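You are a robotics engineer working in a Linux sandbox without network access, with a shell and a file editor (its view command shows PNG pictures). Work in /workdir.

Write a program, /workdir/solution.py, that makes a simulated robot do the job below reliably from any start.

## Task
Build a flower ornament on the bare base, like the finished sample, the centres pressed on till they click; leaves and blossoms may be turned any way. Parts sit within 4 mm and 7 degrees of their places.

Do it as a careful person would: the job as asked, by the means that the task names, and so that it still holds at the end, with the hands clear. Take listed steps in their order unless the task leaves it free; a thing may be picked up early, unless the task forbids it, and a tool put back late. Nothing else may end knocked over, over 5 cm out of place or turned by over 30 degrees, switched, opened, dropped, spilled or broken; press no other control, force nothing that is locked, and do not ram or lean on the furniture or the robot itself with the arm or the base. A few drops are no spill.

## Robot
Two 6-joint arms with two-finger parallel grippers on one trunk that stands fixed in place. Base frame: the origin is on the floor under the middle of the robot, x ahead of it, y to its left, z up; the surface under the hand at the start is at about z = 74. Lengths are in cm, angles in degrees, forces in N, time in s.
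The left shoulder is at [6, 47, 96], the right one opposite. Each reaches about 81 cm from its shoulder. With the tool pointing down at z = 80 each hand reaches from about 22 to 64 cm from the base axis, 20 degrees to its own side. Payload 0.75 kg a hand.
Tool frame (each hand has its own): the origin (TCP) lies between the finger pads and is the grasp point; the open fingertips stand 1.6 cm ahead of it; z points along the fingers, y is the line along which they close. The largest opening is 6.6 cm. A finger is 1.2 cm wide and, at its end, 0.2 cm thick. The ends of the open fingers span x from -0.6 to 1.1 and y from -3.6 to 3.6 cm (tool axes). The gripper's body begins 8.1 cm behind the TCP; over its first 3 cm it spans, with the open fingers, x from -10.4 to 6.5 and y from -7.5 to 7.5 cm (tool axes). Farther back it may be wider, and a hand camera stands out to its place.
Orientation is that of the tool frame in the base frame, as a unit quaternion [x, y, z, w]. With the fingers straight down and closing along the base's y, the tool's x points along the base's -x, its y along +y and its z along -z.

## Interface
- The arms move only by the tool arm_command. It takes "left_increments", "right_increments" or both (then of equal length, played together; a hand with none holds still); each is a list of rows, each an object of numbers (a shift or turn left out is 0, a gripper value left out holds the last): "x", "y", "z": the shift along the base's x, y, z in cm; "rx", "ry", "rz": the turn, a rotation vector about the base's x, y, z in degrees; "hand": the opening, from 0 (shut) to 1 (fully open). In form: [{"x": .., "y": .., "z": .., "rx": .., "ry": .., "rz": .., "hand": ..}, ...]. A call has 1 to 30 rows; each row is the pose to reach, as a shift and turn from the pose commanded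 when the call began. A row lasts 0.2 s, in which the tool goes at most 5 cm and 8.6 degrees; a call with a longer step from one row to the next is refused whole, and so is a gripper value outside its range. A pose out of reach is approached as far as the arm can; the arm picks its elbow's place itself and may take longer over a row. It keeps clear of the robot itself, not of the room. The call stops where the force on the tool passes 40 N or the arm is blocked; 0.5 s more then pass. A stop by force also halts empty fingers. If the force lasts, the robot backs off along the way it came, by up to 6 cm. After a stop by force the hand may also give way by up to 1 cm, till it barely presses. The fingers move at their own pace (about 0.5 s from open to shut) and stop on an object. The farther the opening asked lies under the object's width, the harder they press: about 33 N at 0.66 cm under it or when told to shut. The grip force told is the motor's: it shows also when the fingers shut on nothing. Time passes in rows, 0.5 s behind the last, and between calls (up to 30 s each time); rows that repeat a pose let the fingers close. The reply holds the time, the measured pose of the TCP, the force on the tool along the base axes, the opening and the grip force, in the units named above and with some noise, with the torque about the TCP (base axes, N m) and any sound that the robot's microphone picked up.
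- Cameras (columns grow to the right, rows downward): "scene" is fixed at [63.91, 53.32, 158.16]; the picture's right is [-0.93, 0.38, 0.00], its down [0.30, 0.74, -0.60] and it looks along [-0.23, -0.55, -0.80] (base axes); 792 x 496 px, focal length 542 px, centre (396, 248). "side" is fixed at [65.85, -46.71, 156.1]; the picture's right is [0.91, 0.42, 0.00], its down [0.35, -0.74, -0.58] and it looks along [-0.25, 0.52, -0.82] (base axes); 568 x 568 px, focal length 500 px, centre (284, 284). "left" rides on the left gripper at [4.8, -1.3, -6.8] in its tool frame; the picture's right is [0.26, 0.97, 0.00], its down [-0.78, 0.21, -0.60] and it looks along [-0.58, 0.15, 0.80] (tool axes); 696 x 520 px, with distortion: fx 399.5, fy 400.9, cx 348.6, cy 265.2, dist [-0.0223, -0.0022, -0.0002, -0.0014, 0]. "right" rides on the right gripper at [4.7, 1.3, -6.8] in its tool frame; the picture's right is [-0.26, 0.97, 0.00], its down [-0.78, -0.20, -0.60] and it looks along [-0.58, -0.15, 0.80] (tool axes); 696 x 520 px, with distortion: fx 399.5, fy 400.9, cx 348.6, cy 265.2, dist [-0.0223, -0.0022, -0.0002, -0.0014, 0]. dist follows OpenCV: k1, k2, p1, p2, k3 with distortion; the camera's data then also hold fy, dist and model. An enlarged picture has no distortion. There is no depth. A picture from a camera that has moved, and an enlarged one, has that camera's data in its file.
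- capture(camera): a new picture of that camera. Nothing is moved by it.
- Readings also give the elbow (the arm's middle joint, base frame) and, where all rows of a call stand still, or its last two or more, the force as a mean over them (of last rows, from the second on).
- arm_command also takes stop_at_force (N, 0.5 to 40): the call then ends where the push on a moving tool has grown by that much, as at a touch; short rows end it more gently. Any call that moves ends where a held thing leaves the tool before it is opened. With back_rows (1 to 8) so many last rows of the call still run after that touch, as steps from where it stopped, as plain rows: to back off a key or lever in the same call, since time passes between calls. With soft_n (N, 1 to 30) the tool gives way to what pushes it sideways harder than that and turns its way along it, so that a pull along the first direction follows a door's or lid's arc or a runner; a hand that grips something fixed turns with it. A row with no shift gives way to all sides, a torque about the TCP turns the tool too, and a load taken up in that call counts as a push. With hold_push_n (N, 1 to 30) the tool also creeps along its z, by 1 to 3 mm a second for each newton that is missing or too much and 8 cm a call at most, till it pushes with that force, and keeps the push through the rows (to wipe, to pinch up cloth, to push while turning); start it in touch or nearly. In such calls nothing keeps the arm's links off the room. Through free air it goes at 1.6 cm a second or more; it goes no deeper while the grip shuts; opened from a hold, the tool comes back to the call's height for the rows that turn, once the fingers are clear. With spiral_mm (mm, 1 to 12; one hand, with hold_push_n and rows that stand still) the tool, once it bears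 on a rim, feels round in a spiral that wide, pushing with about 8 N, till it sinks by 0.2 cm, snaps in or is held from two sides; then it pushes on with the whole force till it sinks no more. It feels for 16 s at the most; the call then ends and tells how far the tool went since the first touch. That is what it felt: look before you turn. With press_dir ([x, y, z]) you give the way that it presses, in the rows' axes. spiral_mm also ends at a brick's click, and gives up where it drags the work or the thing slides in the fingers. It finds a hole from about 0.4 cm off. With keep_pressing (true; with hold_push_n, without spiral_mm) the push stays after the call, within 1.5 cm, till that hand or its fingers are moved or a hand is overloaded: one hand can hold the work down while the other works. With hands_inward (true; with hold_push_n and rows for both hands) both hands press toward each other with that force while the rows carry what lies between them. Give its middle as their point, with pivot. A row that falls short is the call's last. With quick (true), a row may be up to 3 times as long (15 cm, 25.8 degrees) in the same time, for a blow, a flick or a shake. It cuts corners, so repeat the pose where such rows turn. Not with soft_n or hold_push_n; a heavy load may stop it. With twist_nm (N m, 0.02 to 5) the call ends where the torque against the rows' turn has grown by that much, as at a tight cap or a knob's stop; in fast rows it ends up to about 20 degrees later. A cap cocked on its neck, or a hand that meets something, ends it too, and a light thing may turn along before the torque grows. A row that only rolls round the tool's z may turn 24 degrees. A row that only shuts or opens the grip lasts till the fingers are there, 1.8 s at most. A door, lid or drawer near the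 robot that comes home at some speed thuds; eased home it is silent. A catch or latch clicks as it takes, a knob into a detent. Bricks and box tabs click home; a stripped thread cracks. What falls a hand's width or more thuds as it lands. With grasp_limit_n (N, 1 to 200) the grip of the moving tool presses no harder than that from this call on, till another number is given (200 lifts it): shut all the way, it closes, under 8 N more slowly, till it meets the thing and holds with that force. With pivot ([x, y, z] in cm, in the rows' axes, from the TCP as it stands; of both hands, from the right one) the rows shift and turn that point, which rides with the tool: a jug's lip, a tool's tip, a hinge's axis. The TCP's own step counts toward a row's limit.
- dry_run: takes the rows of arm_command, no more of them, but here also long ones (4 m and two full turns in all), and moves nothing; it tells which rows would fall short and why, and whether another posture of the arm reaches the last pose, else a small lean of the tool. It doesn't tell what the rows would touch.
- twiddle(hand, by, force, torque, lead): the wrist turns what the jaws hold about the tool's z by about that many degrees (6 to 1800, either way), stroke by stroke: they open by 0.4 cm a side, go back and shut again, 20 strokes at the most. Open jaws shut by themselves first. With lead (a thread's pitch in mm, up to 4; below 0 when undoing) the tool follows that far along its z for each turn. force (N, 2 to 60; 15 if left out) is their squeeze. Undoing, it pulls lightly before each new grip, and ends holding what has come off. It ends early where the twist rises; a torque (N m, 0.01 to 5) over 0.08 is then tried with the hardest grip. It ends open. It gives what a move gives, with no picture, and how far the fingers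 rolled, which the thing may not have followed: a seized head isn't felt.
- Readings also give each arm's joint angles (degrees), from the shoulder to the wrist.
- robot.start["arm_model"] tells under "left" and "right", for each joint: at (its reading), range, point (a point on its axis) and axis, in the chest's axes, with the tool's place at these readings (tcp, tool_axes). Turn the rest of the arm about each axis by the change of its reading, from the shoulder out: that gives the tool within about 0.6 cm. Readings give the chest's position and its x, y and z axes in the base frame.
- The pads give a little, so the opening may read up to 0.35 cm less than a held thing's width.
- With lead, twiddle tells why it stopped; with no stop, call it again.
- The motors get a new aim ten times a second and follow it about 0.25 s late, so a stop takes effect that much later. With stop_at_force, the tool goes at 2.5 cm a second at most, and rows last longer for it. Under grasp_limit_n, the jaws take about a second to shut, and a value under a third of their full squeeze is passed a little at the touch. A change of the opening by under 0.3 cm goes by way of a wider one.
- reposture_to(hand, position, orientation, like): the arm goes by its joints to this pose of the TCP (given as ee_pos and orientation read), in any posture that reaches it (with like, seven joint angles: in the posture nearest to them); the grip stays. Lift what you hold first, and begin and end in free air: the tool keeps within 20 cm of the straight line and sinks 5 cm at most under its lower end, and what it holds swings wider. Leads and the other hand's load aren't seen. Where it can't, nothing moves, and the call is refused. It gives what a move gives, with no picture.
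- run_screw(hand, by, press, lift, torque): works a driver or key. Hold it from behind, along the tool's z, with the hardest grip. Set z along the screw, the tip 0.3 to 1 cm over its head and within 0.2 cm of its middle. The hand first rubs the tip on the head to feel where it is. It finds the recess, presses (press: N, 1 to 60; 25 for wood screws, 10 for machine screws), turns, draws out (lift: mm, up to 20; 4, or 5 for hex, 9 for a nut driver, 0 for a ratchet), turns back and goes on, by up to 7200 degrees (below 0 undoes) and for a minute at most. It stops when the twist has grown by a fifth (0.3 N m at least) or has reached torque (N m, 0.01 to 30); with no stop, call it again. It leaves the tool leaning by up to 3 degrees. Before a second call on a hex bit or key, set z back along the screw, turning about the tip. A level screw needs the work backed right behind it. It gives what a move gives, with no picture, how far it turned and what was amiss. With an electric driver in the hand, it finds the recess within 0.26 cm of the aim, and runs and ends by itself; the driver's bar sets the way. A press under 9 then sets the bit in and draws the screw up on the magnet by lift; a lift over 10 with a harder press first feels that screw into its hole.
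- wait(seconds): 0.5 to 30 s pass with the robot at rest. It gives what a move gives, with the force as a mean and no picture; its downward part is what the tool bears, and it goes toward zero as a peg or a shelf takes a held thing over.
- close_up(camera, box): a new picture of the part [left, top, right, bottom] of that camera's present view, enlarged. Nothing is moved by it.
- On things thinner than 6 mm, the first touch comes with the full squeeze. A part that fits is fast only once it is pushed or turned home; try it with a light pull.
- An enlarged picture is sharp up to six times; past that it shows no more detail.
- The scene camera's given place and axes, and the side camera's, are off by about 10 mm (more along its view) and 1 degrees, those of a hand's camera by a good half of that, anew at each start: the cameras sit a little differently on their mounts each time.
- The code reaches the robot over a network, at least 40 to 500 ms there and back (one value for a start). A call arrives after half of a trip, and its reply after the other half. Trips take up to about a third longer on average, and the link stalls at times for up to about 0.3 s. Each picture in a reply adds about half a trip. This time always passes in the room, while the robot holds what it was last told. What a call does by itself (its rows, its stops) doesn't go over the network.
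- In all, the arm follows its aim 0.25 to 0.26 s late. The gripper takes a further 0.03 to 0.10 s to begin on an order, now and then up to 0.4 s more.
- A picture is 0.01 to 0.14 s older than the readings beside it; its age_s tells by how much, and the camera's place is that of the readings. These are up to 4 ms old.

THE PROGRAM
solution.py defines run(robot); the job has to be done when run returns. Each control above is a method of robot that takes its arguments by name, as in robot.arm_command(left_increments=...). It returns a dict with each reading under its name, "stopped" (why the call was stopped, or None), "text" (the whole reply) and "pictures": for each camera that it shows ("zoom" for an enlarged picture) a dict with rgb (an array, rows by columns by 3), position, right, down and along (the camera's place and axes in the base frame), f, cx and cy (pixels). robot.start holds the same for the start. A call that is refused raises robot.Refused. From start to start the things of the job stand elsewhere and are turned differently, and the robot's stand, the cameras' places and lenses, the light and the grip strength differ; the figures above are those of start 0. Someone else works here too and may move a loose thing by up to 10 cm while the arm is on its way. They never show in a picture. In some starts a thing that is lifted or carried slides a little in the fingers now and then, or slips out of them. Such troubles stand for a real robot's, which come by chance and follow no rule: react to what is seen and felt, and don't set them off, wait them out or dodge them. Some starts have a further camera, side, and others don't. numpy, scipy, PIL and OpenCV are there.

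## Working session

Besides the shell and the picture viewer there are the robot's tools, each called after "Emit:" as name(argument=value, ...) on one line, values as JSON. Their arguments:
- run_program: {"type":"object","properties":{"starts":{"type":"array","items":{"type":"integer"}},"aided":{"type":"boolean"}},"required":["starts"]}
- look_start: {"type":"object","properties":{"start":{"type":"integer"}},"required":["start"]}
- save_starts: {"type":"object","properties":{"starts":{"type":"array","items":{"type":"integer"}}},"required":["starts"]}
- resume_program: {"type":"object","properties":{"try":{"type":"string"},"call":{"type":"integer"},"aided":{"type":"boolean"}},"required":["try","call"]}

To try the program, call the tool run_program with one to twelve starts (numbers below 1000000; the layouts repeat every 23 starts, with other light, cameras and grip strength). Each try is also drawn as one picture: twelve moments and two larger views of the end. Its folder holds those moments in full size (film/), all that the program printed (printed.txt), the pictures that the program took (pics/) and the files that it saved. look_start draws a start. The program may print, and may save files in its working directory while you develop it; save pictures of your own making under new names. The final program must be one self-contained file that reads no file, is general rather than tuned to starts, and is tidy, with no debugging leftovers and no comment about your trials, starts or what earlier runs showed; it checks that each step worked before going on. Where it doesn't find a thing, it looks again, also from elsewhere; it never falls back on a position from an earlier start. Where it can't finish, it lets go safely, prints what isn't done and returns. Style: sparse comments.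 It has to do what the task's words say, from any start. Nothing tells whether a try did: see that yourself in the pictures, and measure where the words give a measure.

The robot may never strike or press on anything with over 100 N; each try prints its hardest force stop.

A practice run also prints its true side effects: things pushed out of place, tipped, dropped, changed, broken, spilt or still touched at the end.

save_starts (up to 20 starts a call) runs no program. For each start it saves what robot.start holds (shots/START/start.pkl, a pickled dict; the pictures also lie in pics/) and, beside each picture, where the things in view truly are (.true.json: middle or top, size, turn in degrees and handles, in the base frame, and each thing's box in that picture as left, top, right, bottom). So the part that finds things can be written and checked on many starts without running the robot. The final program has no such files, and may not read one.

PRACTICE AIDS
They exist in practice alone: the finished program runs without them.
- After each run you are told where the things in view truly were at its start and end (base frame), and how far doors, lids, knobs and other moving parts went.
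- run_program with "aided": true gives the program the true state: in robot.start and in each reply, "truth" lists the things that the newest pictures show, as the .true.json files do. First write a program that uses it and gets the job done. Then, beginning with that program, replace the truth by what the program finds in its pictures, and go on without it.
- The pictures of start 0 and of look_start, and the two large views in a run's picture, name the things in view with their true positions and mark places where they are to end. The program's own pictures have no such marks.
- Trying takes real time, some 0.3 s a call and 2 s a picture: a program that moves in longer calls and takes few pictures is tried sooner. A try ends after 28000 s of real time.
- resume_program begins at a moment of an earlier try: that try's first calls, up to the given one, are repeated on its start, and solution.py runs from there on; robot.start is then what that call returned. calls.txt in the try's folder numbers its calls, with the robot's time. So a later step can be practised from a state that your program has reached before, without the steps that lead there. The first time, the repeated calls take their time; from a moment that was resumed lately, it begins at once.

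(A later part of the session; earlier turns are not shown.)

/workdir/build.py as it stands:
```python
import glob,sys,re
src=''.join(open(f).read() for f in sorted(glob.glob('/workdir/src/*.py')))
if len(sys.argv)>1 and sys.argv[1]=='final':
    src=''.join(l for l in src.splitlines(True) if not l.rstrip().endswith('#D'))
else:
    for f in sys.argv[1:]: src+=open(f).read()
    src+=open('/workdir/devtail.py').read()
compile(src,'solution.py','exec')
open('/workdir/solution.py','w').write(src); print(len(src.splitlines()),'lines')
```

```bash
cd /workdir && cat a.txt b.txt; cat /tmp/bash_jobs.1000/ca08da3ebaa9/stderr; python3 build.py
```

```text
21 58s DRAGhR42[-1.9, -4.6]:-3.5> hR32@-101:-4.0> DRAGlL34[-1.5, 3.2]:-2.5> lR32@90:-3.9> lL26@194:-3.4> LEFT []
20 57s lL10@346:-4.1> DRAGlR50[-4.2, -2.7]:-2.4> lR32@270:-3.4> LEFT []
7 119s DRAGlR38[0.5, -5.0]:-3.0> bR32@252:-2.3> lR32@270:-4.0> cL26@0:-2.2> lL19@180:-2.3> cL32@324:-2.4> LEFT []
4 56s bR38@36:-4.3> cL19@132:-2.2> LEFT []
0 117s lL32@346:-3.2> LEFT []
1 77s lL32@153:-3.8> LEFT []
2 138s lR32@346:-2.5> cL26@12:-2.2> LEFT []
3 109s cL26@0:-2.2> cL26@312:-2.2> LEFT []
5 46s hR37@124:-3.6> sL38@348:-3.0> cL19@288:-2.2> LEFT []
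8 46s hR32@-152:-2.8 bR32@108:-3.2> cL26@216:-2.2> LEFT []
9 75s cL37@336:-3.9> cL19@264:-2.3> LEFT []
11 85s hR19@-90:-2.6> DRAGlL46[-0.1, 5.0]:-2.3> cL26@132:-2.3> sR63@156:-3.0 cL26@312:-2.2> lL42@90:-4.2> LEFT []
17 52s DRAGhL34[0.5, 5.0]:-1.2> hL32@-42:-2.8> bR26@108:-2.4> LEFT []
22 48s hR37@42:-2.9> lR32@40:-3.5> cR40@72:-4.2> LEFT []
6 65s bR26@0:-2.2> cL32@348:-2.8> cL37@24:-3.4> LEFT []
10 53s lL42@14:-3.3> LEFT []
12 47s  LEFT []
13 89s bR32@144:-2.4> cL26@96:-2.2> lL32@166:-2.7> LEFT []
14 53s  LEFT []
15 120s hL26@-90:-2.8 hR37@-101:-3.0> LEFT []
16 73s hR32@79:-3.4> lL32@0:-3.3> LEFT []
18 53s lL32@0:-3.2> LEFT []
19 43s cL26@72:-2.2> lL26@14:-2.4> LEFT []
2580 lines
```

Emit:
run_program(starts=[44,43,30,34,40,45,35,19,27,23,25,32], aided=true)

```text
start 44: the program ran to its end; ended at 1691 s after 832 calls; force stops 0; side effects: none; picture: runs/025_start44/film.png
truly, at the start (base frame, cm): bare clay base middle [51.3, -0.5, 76.2], turned -90.0 degrees; short stem middle [38.1, 18.6, 80.7], turned -89.0 degrees; clay leaf pair middle [63.4, 7.9, 74.5], turned 126.0 degrees; pink clay blossom middle [31.7, 5.4, 74.5], turned 148.0 degrees; tallest stem middle [48.9, 18.7, 82.7], turned -89.0 degrees; clay leaf pair middle [37.8, -19.6, 74.5], turned -1.0 degrees; blue clay blossom middle [36.0, 26.1, 74.5], turned -18.0 degrees; shortest stem middle [43.5, 18.6, 79.7], turned -89.0 degrees; clay leaf pair middle [27.5, -6.4, 74.5], turned 158.0 degrees; white clay blossom middle [57.7, -20.6, 74.5], turned 34.0 degrees; tall stem middle [54.3, 18.8, 81.7], turned -89.0 degrees; clay leaf pair middle [65.0, -11.2, 74.5], turned -72.0 degrees; purple clay blossom middle [45.1, -26.9, 74.5], turned -157.0 degrees; red heart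 bead middle [63.1, -2.3, 74.6], turned 104.0 degrees; orange heart bead middle [36.8, -4.6, 74.6], turned 51.0 degrees; flower centre middle [23.3, 19.4, 74.7], turned -111.0 degrees
truly, at the end (base frame, cm): bare clay base middle [47.2, -7.1, 76.2], turned -90.0 degrees; short stem middle [49.5, 3.4, 80.8], turned 102.0 degrees; clay leaf pair middle [49.4, 3.3, 82.2], turned 111.0 degrees; pink clay blossom middle [49.6, 3.4, 85.2], turned 9.0 degrees; tallest stem middle [49.9, -3.6, 82.8], turned 158.0 degrees; clay leaf pair middle [49.9, -17.6, 84.2], turned -56.0 degrees; blue clay blossom middle [49.9, -3.4, 89.2], turned 60.0 degrees; shortest stem middle [49.5, -10.6, 79.8], turned 133.0 degrees; clay leaf pair middle [49.9, -3.6, 86.2], turned 46.0 degrees; white clay blossom middle [49.7, -10.6, 83.2], turned 13.0 degrees; tall stem middle [49.9, -17.7, 81.8], turned -55.0 degrees; clay leaf pair middle [49.5, -10.7, 80.2], turned -168.0 degrees; purple clay blossom middle [49.9, -17.5, 87.2], turned 70.0 degrees; red heart bead middle [44.7, -0.2, 77.8], turned -90.0 degrees; orange heart bead middle [44.8, -14.1, 77.8], turned -89.0 degrees; flower centre middle [49.9, -17.7, 88.5], turned 77.0 degrees
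Trying again: the red heart could not be seen against its seat.
Trying again: the red heart could not be seen against its seat.
Trying again: the red heart could not be seen against its seat.
Trying again: the red heart could not be seen against its seat.
Trying again: the red heart did not go on.
Trying again: the right arm was stopped: stopped in row 13 (right hand): the held thing left the tool; the commanded pose is now the measured one.
The ornament is finished.

start 43: the program ran to its end; ended at 1365 s after 716 calls; force stops 0; side effects: none; picture: runs/025_start43/film.png
truly, at the start (base frame, cm): bare clay base middle [50.2, 0.7, 76.2], turned -87.0 degrees; short stem middle [37.3, 23.0, 80.7], turned -104.0 degrees; clay leaf pair middle [39.7, -7.6, 74.5], turned -114.0 degrees; pink clay blossom middle [31.1, 11.0, 74.5], turned -91.0 degrees; tallest stem middle [47.8, 20.5, 82.7], turned -104.0 degrees; clay leaf pair middle [37.5, 29.2, 74.5], turned -16.0 degrees; blue clay blossom middle [34.0, 1.1, 74.5], turned -58.0 degrees; shortest stem middle [42.6, 21.7, 79.7], turned -104.0 degrees; clay leaf pair middle [61.3, 18.2, 74.5], turned -25.0 degrees; white clay blossom middle [57.5, -21.2, 74.5], turned 12.0 degrees; tall stem middle [53.1, 19.2, 81.7], turned -104.0 degrees; clay leaf pair middle [66.5, -7.7, 74.5], turned 106.0 degrees; purple clay blossom middle [36.9, -16.0, 74.5], turned -101.0 degrees; red heart bead middle [47.4, -28.4, 74.6], turned -80.0 degrees; orange heart bead middle [25.6, -13.3, 74.6], turned -71.0 degrees; flower centre middle [26.5, 27.7, 74.7], turned -90.0 degrees
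truly, at the end (base frame, cm): bare clay base middle [50.2, 0.7, 76.2], turned -87.0 degrees; short stem middle [52.0, 11.3, 80.8], turned 144.0 degrees; clay leaf pair middle [53.4, -9.7, 84.2], turned -116.0 degrees; pink clay blossom middle [51.9, 11.4, 85.2], turned 150.0 degrees; tallest stem middle [52.8, 4.3, 82.8], turned 134.0 degrees; clay leaf pair middle [52.8, 4.3, 86.2], turned -52.0 degrees; blue clay blossom middle [52.8, 4.2, 89.2], turned -52.0 degrees; shortest stem middle [52.7, -2.7, 79.8], turned 138.0 degrees; clay leaf pair middle [52.0, 11.3, 82.2], turned -62.0 degrees; white clay blossom middle [52.8, -2.7, 83.2], turned -11.0 degrees; tall stem middle [53.3, -9.6, 81.8], turned -25.0 degrees; clay leaf pair middle [52.7, -2.6, 80.2], turned 45.0 degrees; purple clay blossom middle [53.4, -9.6, 87.2], turned 28.0 degrees; red heart bead middle [47.5, 7.6, 77.8], turned -88.0 degrees; orange heart bead middle [48.1, -6.4, 77.8], turned -87.0 degrees; flower centre middle [52.0, 11.3, 86.5], turned 0.0 degrees
Trying again: the red heart is not where it was taken to be.
Trying again: the right arm was stopped: stopped in row 8 (right hand): the held thing left the tool; the commanded pose is now the measured one.
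Trying again: the left arm was stopped: stopped in row 9 (left hand): the held thing left the tool; the commanded pose is now the measured one.
The ornament is finished.

start 30: the program ran to its end; ended at 1714 s after 822 calls; force stops 0; side effects: none; picture: runs/025_start30/film.png
truly, at the start (base frame, cm): bare clay base middle [52.6, -12.4, 76.2], turned -89.0 degrees; short stem middle [34.9, 10.2, 80.7], turned -93.0 degrees; clay leaf pair middle [63.0, -6.0, 74.5], turned 114.0 degrees; pink clay blossom middle [41.3, -0.1, 74.5], turned -30.0 degrees; tallest stem middle [45.7, 9.7, 82.7], turned -93.0 degrees; clay leaf pair middle [32.0, -6.5, 74.5], turned -140.0 degrees; blue clay blossom middle [31.0, -28.1, 74.5], turned -83.0 degrees; shortest stem middle [40.3, 10.0, 79.7], turned -93.0 degrees; clay leaf pair middle [45.6, 17.2, 74.5], turned 71.0 degrees; white clay blossom middle [67.9, -20.5, 74.5], turned 136.0 degrees; tall stem middle [51.1, 9.4, 81.7], turned -93.0 degrees; clay leaf pair middle [40.6, -12.2, 74.5], turned 108.0 degrees; purple clay blossom middle [41.6, -24.3, 74.5], turned 170.0 degrees; red heart bead middle [45.1, -37.2, 74.6], turned 60.0 degrees; orange heart bead middle [32.9, -18.5, 74.6], turned -73.0 degrees; flower centre middle [63.7, 11.1, 74.7], turned 10.0 degrees
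truly, at the end (base frame, cm): bare clay base middle [52.6, -12.4, 76.2], turned -89.0 degrees; short stem middle [54.7, -1.8, 80.8], turned -126.0 degrees; clay leaf pair middle [62.3, -16.7, 74.5], turned 111.0 degrees; pink clay blossom middle [54.7, -1.9, 85.2], turned -66.0 degrees; tallest stem middle [55.2, -8.8, 82.8], turned -167.0 degrees; clay leaf pair middle [55.6, -22.8, 84.2], turned 152.0 degrees; blue clay blossom middle [31.0, -28.1, 74.5], turned -83.0 degrees; shortest stem middle [55.0, -15.8, 79.8], turned -81.0 degrees; clay leaf pair middle [54.7, -1.8, 82.2], turned 144.0 degrees; white clay blossom middle [54.8, -15.7, 83.2], turned 133.0 degrees; tall stem middle [55.6, -22.8, 81.8], turned -64.0 degrees; clay leaf pair middle [55.0, -15.8, 80.2], turned 177.0 degrees; purple clay blossom middle [55.8, -22.8, 87.2], turned -17.0 degrees; red heart bead middle [50.1, -5.4, 77.8], turned -89.0 degrees; orange heart bead middle [50.4, -19.4, 77.8], turned -88.0 degrees; flower centre middle [54.7, -1.8, 86.5], turned 11.0 degrees
Trying again: the right arm was stopped: stopped in row 8 (right hand): the held thing left the tool; the commanded pose is now the measured one.
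Trying again: the green leaf is not where it was taken to be.
Not done: the leaf on the 15.6 cm stem, the blossom on the 15.6 cm stem, the centre on the 15.6 cm stem.

start 34: the program ran to its end; ended at 1832 s after 907 calls; force stops 0; side effects: none; picture: runs/025_start34/film.png
truly, at the start (base frame, cm): bare clay base middle [56.7, -6.4, 76.2], turned -87.0 degrees; short stem middle [37.1, 16.5, 80.7], turned -96.0 degrees; clay leaf pair middle [68.7, 12.5, 74.5], turned -104.0 degrees; pink clay blossom middle [36.7, 3.4, 74.5], turned -85.0 degrees; tallest stem middle [47.9, 15.5, 82.7], turned -96.0 degrees; clay leaf pair middle [45.8, 0.7, 74.5], turned 8.0 degrees; blue clay blossom middle [33.5, -5.1, 74.5], turned -57.0 degrees; shortest stem middle [42.5, 16.0, 79.7], turned -96.0 degrees; clay leaf pair middle [42.4, -4.9, 74.5], turned -2.0 degrees; white clay blossom middle [44.8, -11.7, 74.5], turned 137.0 degrees; tall stem middle [53.3, 14.9, 81.7], turned -96.0 degrees; clay leaf pair middle [35.1, -23.8, 74.5], turned 105.0 degrees; purple clay blossom middle [73.1, -26.6, 74.5], turned 12.0 degrees; red heart bead middle [56.0, -30.1, 74.6], turned 89.0 degrees; orange heart bead middle [45.9, -21.2, 74.6], turned 91.0 degrees; flower centre middle [44.7, 23.7, 74.7], turned 87.0 degrees
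truly, at the end (base frame, cm): bare clay base middle [56.7, -6.4, 76.2], turned -87.0 degrees; short stem middle [58.4, 4.2, 80.8], turned 143.0 degrees; clay leaf pair middle [59.2, -9.8, 80.2], turned 34.0 degrees; pink clay blossom middle [58.3, 4.2, 85.2], turned -147.0 degrees; tallest stem middle [59.2, -2.7, 82.8], turned -178.0 degrees; clay leaf pair middle [58.5, 4.3, 82.2], turned -31.0 degrees; blue clay blossom middle [59.4, -2.8, 89.2], turned 4.0 degrees; shortest stem middle [59.1, -9.7, 79.8], turned -86.0 degrees; clay leaf pair middle [59.2, -2.7, 86.2], turned 41.0 degrees; white clay blossom middle [59.0, -9.8, 83.2], turned -145.0 degrees; tall stem middle [59.9, -16.7, 81.8], turned -136.0 degrees; clay leaf pair middle [59.9, -16.8, 84.2], turned -152.0 degrees; purple clay blossom middle [60.0, -16.6, 87.2], turned 48.0 degrees; red heart bead middle [53.9, 0.5, 77.8], turned -87.0 degrees; orange heart bead middle [54.6, -13.4, 77.8], turned -87.0 degrees; flower centre middle [58.4, 4.2, 86.5], turned -155.0 degrees
Trying again: the right arm was stopped: stopped in row 7 (right hand): the held thing left the tool; the commanded pose is now the measured one.
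Trying again: the yellow centre is not in the fingers.
Trying again: the right arm was stopped: stopped in row 8 (right hand): the held thing left the tool; the commanded pose is now the measured one.
The ornament is finished.

start 40: the program ran to its end; ended at 1670 s after 733 calls; force stops 0; side effects: none; picture: runs/025_start40/film.png
truly, at the start (base frame, cm): bare clay base middle [50.6, -1.1, 76.2], turned -90.0 degrees; short stem middle [34.7, 17.7, 80.7], turned -87.0 degrees; clay leaf pair middle [32.4, -0.2, 74.5], turned -109.0 degrees; pink clay blossom middle [25.4, 11.4, 74.5], turned -110.0 degrees; tallest stem middle [45.5, 18.3, 82.7], turned -87.0 degrees; clay leaf pair middle [65.5, 20.7, 74.5], turned 54.0 degrees; blue clay blossom middle [25.5, 0.2, 74.5], turned -83.0 degrees; shortest stem middle [40.1, 18.0, 79.7], turned -87.0 degrees; clay leaf pair middle [37.8, -19.8, 74.5], turned 63.0 degrees; white clay blossom middle [63.4, -13.5, 74.5], turned -73.0 degrees; tall stem middle [50.9, 18.6, 81.7], turned -87.0 degrees; clay leaf pair middle [39.3, 3.2, 74.5], turned 127.0 degrees; purple clay blossom middle [45.1, -20.2, 74.5], turned 78.0 degrees; red heart bead middle [52.6, -28.3, 74.6], turned 95.0 degrees; orange heart bead middle [61.0, 7.0, 74.6], turned -15.0 degrees; flower centre middle [23.7, 18.5, 74.7], turned 106.0 degrees
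truly, at the end (base frame, cm): bare clay base middle [50.6, -1.1, 76.2], turned -90.0 degrees; short stem middle [52.9, 9.4, 80.8], turned 67.0 degrees; clay leaf pair middle [52.9, 9.3, 82.2], turned 127.0 degrees; pink clay blossom middle [53.0, 9.4, 85.2], turned 36.0 degrees; tallest stem middle [53.3, 2.4, 82.8], turned 135.0 degrees; clay leaf pair middle [53.3, 2.3, 86.2], turned 47.0 degrees; blue clay blossom middle [53.5, 2.4, 89.2], turned 28.0 degrees; shortest stem middle [52.9, -4.6, 79.8], turned 124.0 degrees; clay leaf pair middle [52.9, -4.6, 80.2], turned -139.0 degrees; white clay blossom middle [52.9, -4.8, 83.2], turned -66.0 degrees; tall stem middle [53.3, -11.6, 81.8], turned 70.0 degrees; clay leaf pair middle [53.3, -11.7, 84.2], turned 16.0 degrees; purple clay blossom middle [53.5, -11.6, 87.2], turned -16.0 degrees; red heart bead middle [48.1, 5.9, 77.8], turned -89.0 degrees; orange heart bead middle [48.2, -8.1, 77.8], turned -90.0 degrees; flower centre middle [53.3, -11.6, 88.5], turned 7.0 degrees
Trying again: the green leaf is not where it was taken to be.
Trying again: the 13.6 cm stem can't be put on as it is held.
The ornament is finished.

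start 45: the program ran to its end; ended at 1444 s after 821 calls; force stops 0; side effects: none; picture: runs/025_start45/film.png
truly, at the start (base frame, cm): bare clay base middle [51.3, -10.5, 76.2], turned -90.0 degrees; short stem middle [28.1, 9.6, 80.7], turned -84.0 degrees; clay leaf pair middle [34.2, -27.0, 74.5], turned 10.0 degrees; pink clay blossom middle [30.1, -0.2, 74.5], turned -100.0 degrees; tallest stem middle [38.9, 10.7, 82.7], turned -84.0 degrees; clay leaf pair middle [34.5, -11.4, 74.5], turned 29.0 degrees; blue clay blossom middle [30.5, -19.6, 74.5], turned -21.0 degrees; shortest stem middle [33.5, 10.2, 79.7], turned -84.0 degrees; clay leaf pair middle [64.3, -11.7, 74.5], turned -26.0 degrees; white clay blossom middle [60.8, -34.2, 74.5], turned -162.0 degrees; tall stem middle [44.3, 11.3, 81.7], turned -84.0 degrees; clay leaf pair middle [37.1, -35.3, 74.5], turned 159.0 degrees; purple clay blossom middle [49.6, -31.1, 74.5], turned 29.0 degrees; red heart bead middle [67.0, -21.6, 74.6], turned 28.0 degrees; orange heart bead middle [40.2, -20.3, 74.6], turned 15.0 degrees; flower centre middle [64.3, -4.7, 74.7], turned -38.0 degrees
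truly, at the end (base frame, cm): bare clay base middle [51.3, -10.5, 76.2], turned -90.0 degrees; short stem middle [53.6, 0.0, 80.8], turned 138.0 degrees; clay leaf pair middle [54.0, -21.0, 84.2], turned 172.0 degrees; pink clay blossom middle [53.4, 0.1, 85.2], turned 154.0 degrees; tallest stem middle [54.0, -7.0, 82.8], turned -122.0 degrees; clay leaf pair middle [53.6, -14.0, 80.2], turned 177.0 degrees; blue clay blossom middle [53.9, -6.8, 89.2], turned 113.0 degrees; shortest stem middle [53.6, -14.0, 79.8], turned 151.0 degrees; clay leaf pair middle [54.0, -6.9, 86.2], turned -140.0 degrees; white clay blossom middle [53.5, -14.0, 83.2], turned 179.0 degrees; tall stem middle [54.0, -21.0, 81.8], turned -160.0 degrees; clay leaf pair middle [53.6, 0.0, 82.2], turned 46.0 degrees; purple clay blossom middle [53.9, -21.1, 87.2], turned -116.0 degrees; red heart bead middle [48.9, -3.5, 77.8], turned -90.0 degrees; orange heart bead middle [48.9, -17.5, 77.8], turned -89.0 degrees; flower centre middle [64.3, -4.7, 74.7], turned -38.0 degrees
Not done: the centre on the 15.6 cm stem.

start 35: the program ran to its end; ended at 1166 s after 633 calls; force stops 0; side effects: none; picture: runs/025_start35/film.png
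truly, at the start (base frame, cm): bare clay base middle [45.5, 4.2, 76.2], turned 96.0 degrees; short stem middle [31.2, 24.5, 80.7], turned -79.0 degrees; clay leaf pair middle [54.7, 23.5, 74.5], turned 4.0 degrees; pink clay blossom middle [21.7, 16.3, 74.5], turned -114.0 degrees; tallest stem middle [41.8, 26.5, 82.7], turned -79.0 degrees; clay leaf pair middle [28.4, -8.2, 74.5], turned -90.0 degrees; blue clay blossom middle [20.6, 5.6, 74.5], turned -64.0 degrees; shortest stem middle [36.5, 25.5, 79.7], turned -79.0 degrees; clay leaf pair middle [61.9, -12.6, 74.5], turned 69.0 degrees; white clay blossom middle [53.0, -16.4, 74.5], turned -35.0 degrees; tall stem middle [47.1, 27.6, 81.7], turned -79.0 degrees; clay leaf pair middle [30.4, 1.3, 74.5], turned 116.0 degrees; purple clay blossom middle [32.2, -18.3, 74.5], turned 7.0 degrees; red heart bead middle [52.9, -23.8, 74.6], turned -179.0 degrees; orange heart bead middle [43.4, -18.5, 74.6], turned -49.0 degrees; flower centre middle [53.2, 31.6, 74.7], turned -84.0 degrees
truly, at the end (base frame, cm): bare clay base middle [45.5, 4.2, 76.2], turned 96.0 degrees; short stem middle [44.3, -6.5, 80.8], turned 104.0 degrees; clay leaf pair middle [41.7, 14.3, 84.2], turned -113.0 degrees; pink clay blossom middle [44.5, -6.4, 85.2], turned 18.0 degrees; tallest stem middle [43.2, 0.4, 82.8], turned 91.0 degrees; clay leaf pair middle [42.8, 7.4, 80.2], turned -74.0 degrees; blue clay blossom middle [43.3, 0.5, 89.2], turned 21.0 degrees; shortest stem middle [42.9, 7.4, 79.8], turned 108.0 degrees; clay leaf pair middle [43.1, 0.5, 86.2], turned 37.0 degrees; white clay blossom middle [42.9, 7.3, 83.2], turned -88.0 degrees; tall stem middle [41.7, 14.4, 81.8], turned 92.0 degrees; clay leaf pair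 middle [44.4, -6.5, 82.2], turned -17.0 degrees; purple clay blossom middle [41.7, 14.6, 87.2], turned 100.0 degrees; red heart bead middle [48.7, -2.4, 77.8], turned 97.0 degrees; orange heart bead middle [47.2, 11.5, 77.8], turned 97.0 degrees; flower centre middle [41.7, 14.4, 88.5], turned -23.0 degrees
The ornament is finished.

start 19: the program ran to its end; ended at 1553 s after 723 calls; force stops 0; side effects: none; picture: runs/025_start19/film.png
truly, at the start (base frame, cm): bare clay base middle [50.7, -13.0, 76.2], turned -92.0 degrees; short stem middle [35.2, 12.0, 80.7], turned -94.0 degrees; clay leaf pair middle [59.8, 12.8, 74.5], turned -48.0 degrees; pink clay blossom middle [27.9, 3.7, 74.5], turned -80.0 degrees; tallest stem middle [46.0, 11.3, 82.7], turned -94.0 degrees; clay leaf pair middle [30.2, -23.8, 74.5], turned -84.0 degrees; blue clay blossom middle [25.6, -6.0, 74.5], turned -80.0 degrees; shortest stem middle [40.6, 11.7, 79.7], turned -94.0 degrees; clay leaf pair middle [32.8, -4.5, 74.5], turned 86.0 degrees; white clay blossom middle [65.0, -21.6, 74.5], turned 145.0 degrees; tall stem middle [51.3, 11.0, 81.7], turned -94.0 degrees; clay leaf pair middle [37.6, -12.2, 74.5], turned -145.0 degrees; purple clay blossom middle [60.1, -33.3, 74.5], turned 93.0 degrees; red heart bead middle [44.5, -35.6, 74.6], turned -112.0 degrees; orange heart bead middle [39.1, -19.0, 74.6], turned 75.0 degrees; flower centre middle [57.2, 18.9, 74.7], turned -107.0 degrees
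truly, at the end (base frame, cm): bare clay base middle [50.7, -13.0, 76.2], turned -92.0 degrees; short stem middle [53.3, -2.5, 80.8], turned -123.0 degrees; clay leaf pair middle [53.5, -9.6, 86.2], turned 16.0 degrees; pink clay blossom middle [53.2, -2.5, 85.2], turned -173.0 degrees; tallest stem middle [53.5, -9.6, 82.8], turned -167.0 degrees; clay leaf pair middle [52.9, -16.6, 80.2], turned 1.0 degrees; blue clay blossom middle [53.5, -9.5, 89.2], turned 92.0 degrees; shortest stem middle [52.9, -16.5, 79.8], turned -82.0 degrees; clay leaf pair middle [53.1, -23.6, 84.2], turned -45.0 degrees; white clay blossom middle [52.8, -16.4, 83.2], turned 116.0 degrees; tall stem middle [53.0, -23.6, 81.8], turned -139.0 degrees; clay leaf pair middle [53.3, -2.5, 82.2], turned 53.0 degrees; purple clay blossom middle [53.3, -23.6, 87.2], turned -9.0 degrees; red heart bead middle [48.5, -5.9, 77.8], turned -91.0 degrees; orange heart bead middle [48.1, -19.9, 77.8], turned -91.0 degrees; flower centre middle [53.0, -23.6, 88.5], turned 152.0 degrees
Trying again: the 13.6 cm stem is not in the fingers.
The ornament is finished.

start 27: the program ran to its end; ended at 1253 s after 640 calls; force stops 0; side effects: none; picture: runs/025_start27/film.png
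truly, at the start (base frame, cm): bare clay base middle [50.5, -0.2, 76.2], turned -89.0 degrees; short stem middle [35.4, 18.8, 80.7], turned -93.0 degrees; clay leaf pair middle [35.6, 12.2, 74.5], turned 4.0 degrees; pink clay blossom middle [47.6, 25.7, 74.5], turned 89.0 degrees; tallest stem middle [46.2, 18.2, 82.7], turned -93.0 degrees; clay leaf pair middle [54.1, -24.8, 74.5], turned -124.0 degrees; blue clay blossom middle [36.4, -14.3, 74.5], turned -171.0 degrees; shortest stem middle [40.8, 18.5, 79.7], turned -93.0 degrees; clay leaf pair middle [37.9, -2.5, 74.5], turned 158.0 degrees; white clay blossom middle [65.8, -7.2, 74.5], turned 8.0 degrees; tall stem middle [51.6, 17.9, 81.7], turned -93.0 degrees; clay leaf pair middle [68.7, -22.8, 74.5], turned -3.0 degrees; purple clay blossom middle [46.4, -25.4, 74.5], turned -2.0 degrees; red heart bead middle [27.7, -13.2, 74.6], turned -127.0 degrees; orange heart bead middle [27.6, -3.2, 74.6], turned -172.0 degrees; flower centre middle [57.8, 22.3, 74.7], turned -102.0 degrees
truly, at the end (base frame, cm): bare clay base middle [50.5, -0.2, 76.2], turned -89.0 degrees; short stem middle [52.7, 10.4, 80.8], turned 136.0 degrees; clay leaf pair middle [52.6, 10.3, 82.2], turned -21.0 degrees; pink clay blossom middle [52.7, 10.5, 85.2], turned 97.0 degrees; tallest stem middle [53.2, 3.4, 82.8], turned 147.0 degrees; clay leaf pair middle [53.4, -10.7, 84.2], turned -158.0 degrees; blue clay blossom middle [53.0, 3.3, 89.2], turned -169.0 degrees; shortest stem middle [52.9, -3.6, 79.8], turned 130.0 degrees; clay leaf pair middle [52.9, -3.6, 80.2], turned -138.0 degrees; white clay blossom middle [53.0, -3.7, 83.2], turned -28.0 degrees; tall stem middle [53.4, -10.7, 81.8], turned -23.0 degrees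; clay leaf pair middle [53.1, 3.4, 86.2], turned 48.0 degrees; purple clay blossom middle [53.4, -10.5, 87.2], turned 108.0 degrees; red heart bead middle [48.0, 6.7, 77.8], turned -89.0 degrees; orange heart bead middle [48.2, -7.2, 77.8], turned -89.0 degrees; flower centre middle [53.4, -10.7, 88.5], turned 21.0 degrees
The ornament is finished.

start 23: the program ran to its end; ended at 1802 s after 884 calls; force stops 0; side effects: none; picture: runs/025_start23/film.png
truly, at the start (base frame, cm): bare clay base middle [51.3, -0.5, 76.2], turned -90.0 degrees; short stem middle [35.4, 20.7, 80.7], turned -100.0 degrees; clay leaf pair middle [64.7, 17.5, 74.5], turned 99.0 degrees; pink clay blossom middle [46.0, 29.6, 74.5], turned 67.0 degrees; tallest stem middle [46.0, 18.9, 82.7], turned -100.0 degrees; clay leaf pair middle [39.9, 6.6, 74.5], turned 2.0 degrees; blue clay blossom middle [38.6, -0.5, 74.5], turned -58.0 degrees; shortest stem middle [40.7, 19.8, 79.7], turned -100.0 degrees; clay leaf pair middle [54.1, -22.3, 74.5], turned 11.0 degrees; white clay blossom middle [39.4, -16.5, 74.5], turned 169.0 degrees; tall stem middle [51.3, 17.9, 81.7], turned -100.0 degrees; clay leaf pair middle [62.6, 10.1, 74.5], turned 6.0 degrees; purple clay blossom middle [28.2, -21.2, 74.5], turned -94.0 degrees; red heart bead middle [64.3, -22.2, 74.6], turned -102.0 degrees; orange heart bead middle [29.3, 4.9, 74.6], turned -147.0 degrees; flower centre middle [27.9, 15.7, 74.7], turned 5.0 degrees
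truly, at the end (base frame, cm): bare clay base middle [51.3, -0.5, 76.2], turned -90.0 degrees; short stem middle [53.5, 10.0, 80.8], turned 12.0 degrees; clay leaf pair middle [54.0, 2.9, 86.2], turned 120.0 degrees; pink clay blossom middle [53.4, 10.1, 85.2], turned 151.0 degrees; tallest stem middle [54.0, 3.0, 82.8], turned -15.0 degrees; clay leaf pair middle [53.5, 10.0, 82.2], turned -34.0 degrees; blue clay blossom middle [53.9, 2.8, 89.2], turned -116.0 degrees; shortest stem middle [53.6, -4.0, 79.8], turned 133.0 degrees; clay leaf pair middle [54.1, -11.0, 84.2], turned 25.0 degrees; white clay blossom middle [53.7, -3.9, 83.2], turned 42.0 degrees; tall stem middle [54.0, -11.0, 81.8], turned 48.0 degrees; clay leaf pair middle [53.6, -4.0, 80.2], turned 42.0 degrees; purple clay blossom middle [54.2, -10.9, 87.2], turned 20.0 degrees; red heart bead middle [48.9, 6.5, 77.8], turned -90.0 degrees; orange heart bead middle [48.9, -7.5, 77.8], turned -89.0 degrees; flower centre middle [54.0, -11.0, 88.5], turned -68.0 degrees
Trying again: the green leaf can't be put on as it is held.
Trying again: out of reach.
Trying again: the 13.6 cm stem did not go on.
The ornament is finished.

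start 25: the program ran to its end; ended at 1060 s after 596 calls; force stops 0; side effects: none; picture: runs/025_start25/film.png
truly, at the start (base frame, cm): bare clay base middle [44.8, -6.3, 76.2], turned -90.0 degrees; short stem middle [29.3, 15.7, 80.7], turned -93.0 degrees; clay leaf pair middle [65.8, 15.2, 74.5], turned -147.0 degrees; pink clay blossom middle [57.0, 4.9, 74.5], turned -82.0 degrees; tallest stem middle [40.1, 15.1, 82.7], turned -93.0 degrees; clay leaf pair middle [30.8, -5.5, 74.5], turned 79.0 degrees; blue clay blossom middle [25.1, 4.9, 74.5], turned -80.0 degrees; shortest stem middle [34.7, 15.4, 79.7], turned -93.0 degrees; clay leaf pair middle [58.1, -5.9, 74.5], turned 72.0 degrees; white clay blossom middle [59.9, -21.4, 74.5], turned 26.0 degrees; tall stem middle [45.5, 14.8, 81.7], turned -93.0 degrees; clay leaf pair middle [34.7, -16.4, 74.5], turned 48.0 degrees; purple clay blossom middle [40.1, -28.7, 74.5], turned -26.0 degrees; red heart bead middle [53.0, -31.0, 74.6], turned -19.0 degrees; orange heart bead middle [28.1, -21.0, 74.6], turned -94.0 degrees; flower centre middle [51.7, 19.8, 74.7], turned -142.0 degrees
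truly, at the end (base frame, cm): bare clay base middle [44.8, -6.3, 76.2], turned -90.0 degrees; short stem middle [47.0, 4.2, 80.8], turned -126.0 degrees; clay leaf pair middle [47.4, -2.7, 86.2], turned 136.0 degrees; pink clay blossom middle [47.2, 4.1, 85.2], turned -37.0 degrees; tallest stem middle [47.5, -2.8, 82.8], turned 128.0 degrees; clay leaf pair middle [47.0, 4.2, 82.2], turned 113.0 degrees; blue clay blossom middle [47.3, -2.8, 89.2], turned -178.0 degrees; shortest stem middle [47.1, -9.8, 79.8], turned 131.0 degrees; clay leaf pair middle [47.1, -9.7, 80.2], turned 18.0 degrees; white clay blossom middle [47.2, -9.7, 83.2], turned 15.0 degrees; tall stem middle [47.6, -16.8, 81.8], turned -53.0 degrees; clay leaf pair middle [47.6, -16.7, 84.2], turned -169.0 degrees; purple clay blossom middle [47.7, -16.6, 87.2], turned 71.0 degrees; red heart bead middle [42.3, 0.7, 77.8], turned -90.0 degrees; orange heart bead middle [42.4, -13.3, 77.8], turned -90.0 degrees; flower centre middle [47.6, -16.8, 88.5], turned -49.0 degrees
Trying again: the green leaf is not where it was taken to be.
The ornament is finished.

start 32: the program ran to its end; ended at 1414 s after 866 calls; force stops 0; side effects: none; picture: runs/025_start32/film.png
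truly, at the start (base frame, cm): bare clay base middle [48.5, -5.2, 76.2], turned -91.0 degrees; short stem middle [29.7, 14.2, 80.7], turned -90.0 degrees; clay leaf pair middle [36.6, -0.6, 74.5], turned 179.0 degrees; pink clay blossom middle [20.3, 6.8, 74.5], turned -103.0 degrees; tallest stem middle [40.5, 14.2, 82.7], turned -90.0 degrees; clay leaf pair middle [45.3, -27.5, 74.5], turned 63.0 degrees; blue clay blossom middle [26.7, -15.8, 74.5], turned -97.0 degrees; shortest stem middle [35.1, 14.2, 79.7], turned -90.0 degrees; clay leaf pair middle [27.5, -5.0, 74.5], turned -3.0 degrees; white clay blossom middle [35.5, -30.5, 74.5], turned -85.0 degrees; tall stem middle [45.9, 14.2, 81.7], turned -90.0 degrees; clay leaf pair middle [34.6, 25.6, 74.5], turned 129.0 degrees; purple clay blossom middle [59.8, -20.2, 74.5], turned 58.0 degrees; red heart bead middle [37.7, -7.6, 74.6], turned -5.0 degrees; orange heart bead middle [28.9, 2.8, 74.6], turned 102.0 degrees; flower centre middle [54.7, 20.5, 74.7], turned 100.0 degrees
truly, at the end (base frame, cm): bare clay base middle [48.5, -5.2, 76.2], turned -91.0 degrees; short stem middle [51.0, 5.3, 80.8], turned 36.0 degrees; clay leaf pair middle [51.0, 5.3, 82.2], turned 140.0 degrees; pink clay blossom middle [51.2, 5.3, 85.2], turned 1.0 degrees; tallest stem middle [51.3, -1.7, 82.8], turned 17.0 degrees; clay leaf pair middle [51.1, -15.8, 84.2], turned 180.0 degrees; blue clay blossom middle [51.3, -1.6, 89.2], turned 117.0 degrees; shortest stem middle [50.8, -8.7, 79.8], turned -76.0 degrees; clay leaf pair middle [50.8, -8.7, 80.2], turned -175.0 degrees; white clay blossom middle [50.9, -8.7, 83.2], turned 40.0 degrees; tall stem middle [51.0, -15.8, 81.8], turned 156.0 degrees; clay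 leaf pair middle [51.3, -1.7, 86.2], turned 134.0 degrees; purple clay blossom middle [51.2, -15.9, 87.2], turned -36.0 degrees; red heart bead middle [46.3, 1.9, 77.8], turned -91.0 degrees; orange heart bead middle [46.0, -12.1, 77.8], turned -91.0 degrees; flower centre middle [51.0, 5.3, 86.5], turned 95.0 degrees
The ornament is finished.
```

```bash
cd /workdir && for s in 30 45 44 40 23; do echo "== $s"; grep -E "MOVE|FAILED|NO WAY|  !.*stopped|askew|hooked|dragged|check base" runs/025_start$s/log.txt | sed 's/np.float64//g' | cut -c1-160 | grep -B1 -A1 -E "FAILED|NO WAY|askew|drag|hooked|check base" | uniq; done
```

```text
== 30
[126 253] MOVE the orange heart [ 33.09 -18.14  74.  ] -0.30 right (-138, (0.39), -0.0) 26 to the orange heart
[214 427] MOVE drag the green leaf [63.07 -5.84 73.99] -3.14 right 101.98 38 [ 0.5  -4.97 -0.  ]
[222 448]   hooked [ 0.04  0.05 -0.07] [-4.7 -3.3  2. ]
[223 452]   dragged [ 0.19 -0.73 -0.1 ] [ 5.   4.3 -0.1]
[225 455] MOVE the white blossom [ 68.19 -20.64  73.99] -2.70 right (36, -0.57, 0.0) 26 to [33.  2. 74.]
[235 481]   ! right stopped in row 8 (right hand): the held thing left the tool; the commanded pose is now the measured one stopped in row 8 (right hand): the h
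[235 481] FAILED the right arm was stopped: stopped in row 8 (right hand): the held thing left the tool; the commanded pose is now the measured one
[261 522] MOVE drag the green leaf [ 63.08 -10.69  74.  ] -3.11 right 85.37 32 [ 0.09 -2.   -0.  ]
[268 541]   hooked [-0.37 -0.16 -0.47] [0.7 1.3 0.5]
[269 544]   dragged [ 0.31 -0.57 -0.03] [2.3 2.3 1.3]
[271 547] MOVE the white blossom [ 64.31 -20.68  73.98] -2.32 right (36, -0.57, 0.0) 26 to [33.  2. 74.]
[284 578] MOVE drag the green leaf [ 62.73 -12.25  74.01] -2.54 right 74.40 32 [ 0.13 -5.   -0.  ]
[291 595]   hooked [-0.17 -0.05 -0.25] [-3.3 -2.4  1.6]
[292 599]   dragged [ 0.17 -0.74 -0.09] [3.4 3.7 0.6]
[294 602] MOVE the 9.6 cm stem [40.48 10.12 74.82] -0.25 right (84, 0.0, 0.0) 38 to the 9.6 cm stem
--
[513 1059] MOVE the green leaf [45.8  17.32 74.  ] -0.90 left (180, 0.0, 0.0) 42 to the leaf on the 11.6 cm stem
[517 1072] FAILED the green leaf is not where it was taken to be
[570 1162] MOVE the green leaf [40.06 18.65 73.99] -0.92 left (180, 0.0, 0.0) 42 to the leaf on the 11.6 cm stem
--
[794 1646] MOVE the 15.6 cm stem [45.87  9.86 74.81] -0.25 right (60, 0.0, 0.0) 47 to the 15.6 cm stem
[820 1702] NO WAY the leaf on the 15.6 cm stem [array([ 62.27, -16.7 ,  74.02])]
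== 45
[796 1401] MOVE the blue blossom [ 31.   -19.13  74.02] -0.12 right (288, 0.57, 0.0) 32 to the blossom on the 15.6 cm stem
[820 1439] NO WAY the centre on the 15.6 cm stem [array([64.87, -4.17, 73.99])]
== 44
[46 87] MOVE drag the red heart [62.38 -2.25 73.98] -3.11 right -65.79 40 [ 0.29 -1.98 -0.  ]
[56 134]   hooked [-0.1  -0.02 -0.22] [-6.7 -3.7  2.1]
[57 137]   dragged [ 0.37 -0.73 -0.22] [5.1 5.8 0. ]
[59 140] MOVE the red heart [62.37 -4.18 73.96] -3.91 right (-90, (-0.64), -0.0) 37 to [ 34. -12.  74.]
[78 180] MOVE the red heart [ 33.46 -11.68  74.  ] -0.21 left (90, (0.64), -0.0) 32 to the red heart
[97 223] FAILED in insertion the red heart could not be seen against its seat
[108 242] FAILED in insertion the red heart could not be seen against its seat
[119 263] FAILED in insertion the red heart could not be seen against its seat
[129 282] FAILED in insertion the red heart could not be seen against its seat
[131 286] FAILED the red heart did not go on
[141 303] check base [((38.700370673483036), array([ 6.6 , -4.14,  0.  ,  0.  ,  0.  ,  0.01])), ((73.52067896770137), array([ 6.63, -4.14,  0.  ,  0.  ,  0.  ,
[143 311] MOVE the red heart [ 34.15 -12.45  74.  ] -0.06 right (90, (0.64), -0.0) 26 to the red heart
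--
[594 1226]   ! right stopped in row 13 (right hand): the held thing left the tool; the commanded pose is now the measured one stopped in row 13 (right hand): th
[594 1226] FAILED the right arm was stopped: stopped in row 13 (right hand): the held thing left the tool; the commanded pose is now the measured one
[597 1230] MOVE the green leaf [ 38.61 -17.17  74.  ] -2.36 right (70, 0.0, -2.2) 19 to the leaf on the 13.6 cm stem
== 40
[46 95] MOVE the red heart [ 52.77 -28.39  73.97] -2.23 right (138, (-0.39), -0.0) 26 to the red heart
[86 208] MOVE drag the orange heart [61.39  7.05 74.  ] -2.34 left -44.27 34 [ 0.51  4.97 -0.  ]
[94 232]   hooked [-0.11  0.01 -0.03] [-5.5  3.5  1.1]
[95 237]   dragged [ 0.29  0.74 -0.03] [ 4.8 -3.8 -0.6]
[97 240] MOVE the orange heart [61.58 11.84 73.96] -3.74 left (-42, (0.39), -0.0) 26 to [38. -5. 74.]
--
[293 699] MOVE the green leaf [32.94  0.06 73.98] -0.08 left (180, 0.0, 0.0) 26 to the leaf on the 11.6 cm stem
[297 712] FAILED the green leaf is not where it was taken to be
[301 720] MOVE the green leaf [33.18  5.86 74.  ] -0.01 left (0, 0.0, 0.0) 26 to the leaf on the 11.6 cm stem
--
[392 912] MOVE the 13.6 cm stem [51.39 18.58 74.79] -1.51 left (240, 0.0, 0.0) 55 to the 13.6 cm stem
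[440 1037] FAILED the 13.6 cm stem can't be put on as it is held
[451 1059] check base [((0.21127390909960297), array([ 0.02, -0.01,  0.  ,  0.  ,  0.  ,  0.  ])), ((0.16340812162800944), array([ 0.01, -0.02,  0.  ,  0.  ,  0
[467 1104] MOVE the 13.6 cm stem [33.65 -6.77 74.72] -0.45 right (0, 0.0, 0.0) 68 to the 13.6 cm stem
== 23
[123 263] MOVE the green leaf [62.63 11.11 73.99] -2.92 left (346, 0.0, -0.15) 32 to [32.  7. 74.]
[132 293] FAILED the green leaf can't be put on as it is held
[143 318] check base [((1.3094389852774668), array([ 0.02, -0.03,  0.  ,  0.  ,  0.  ,  0.  ])), ((3.5463768749083897), array([ 0.03, -0.06,  0.  ,  0.  ,  0.  
[144 318] MOVE the yellow centre [60.44 -7.32 74.  ] -4.01 right (0, 0.0, 0.0) 32 to [30.  7. 74.]
--
[437 903] MOVE the 13.6 cm stem [51.3  18.59 74.86] -1.15 left (240, 0.0, 0.0) 55 to the 13.6 cm stem
[559 1158] FAILED in insertion out of reach
[601 1241] FAILED the 13.6 cm stem did not go on
[611 1259] check base [((0.015994336665528408), array([-0.  , -0.03,  0.  ,  0.  ,  0.  ,  0.  ])), ((3.020420248796327), array([ 0.02, -0.05,  0.  ,  0.  ,  0.
[629 1302] MOVE the 13.6 cm stem [20.66  5.   74.44] -0.39 right (0, 0.0, 0.0) 68 to the 13.6 cm stem
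```

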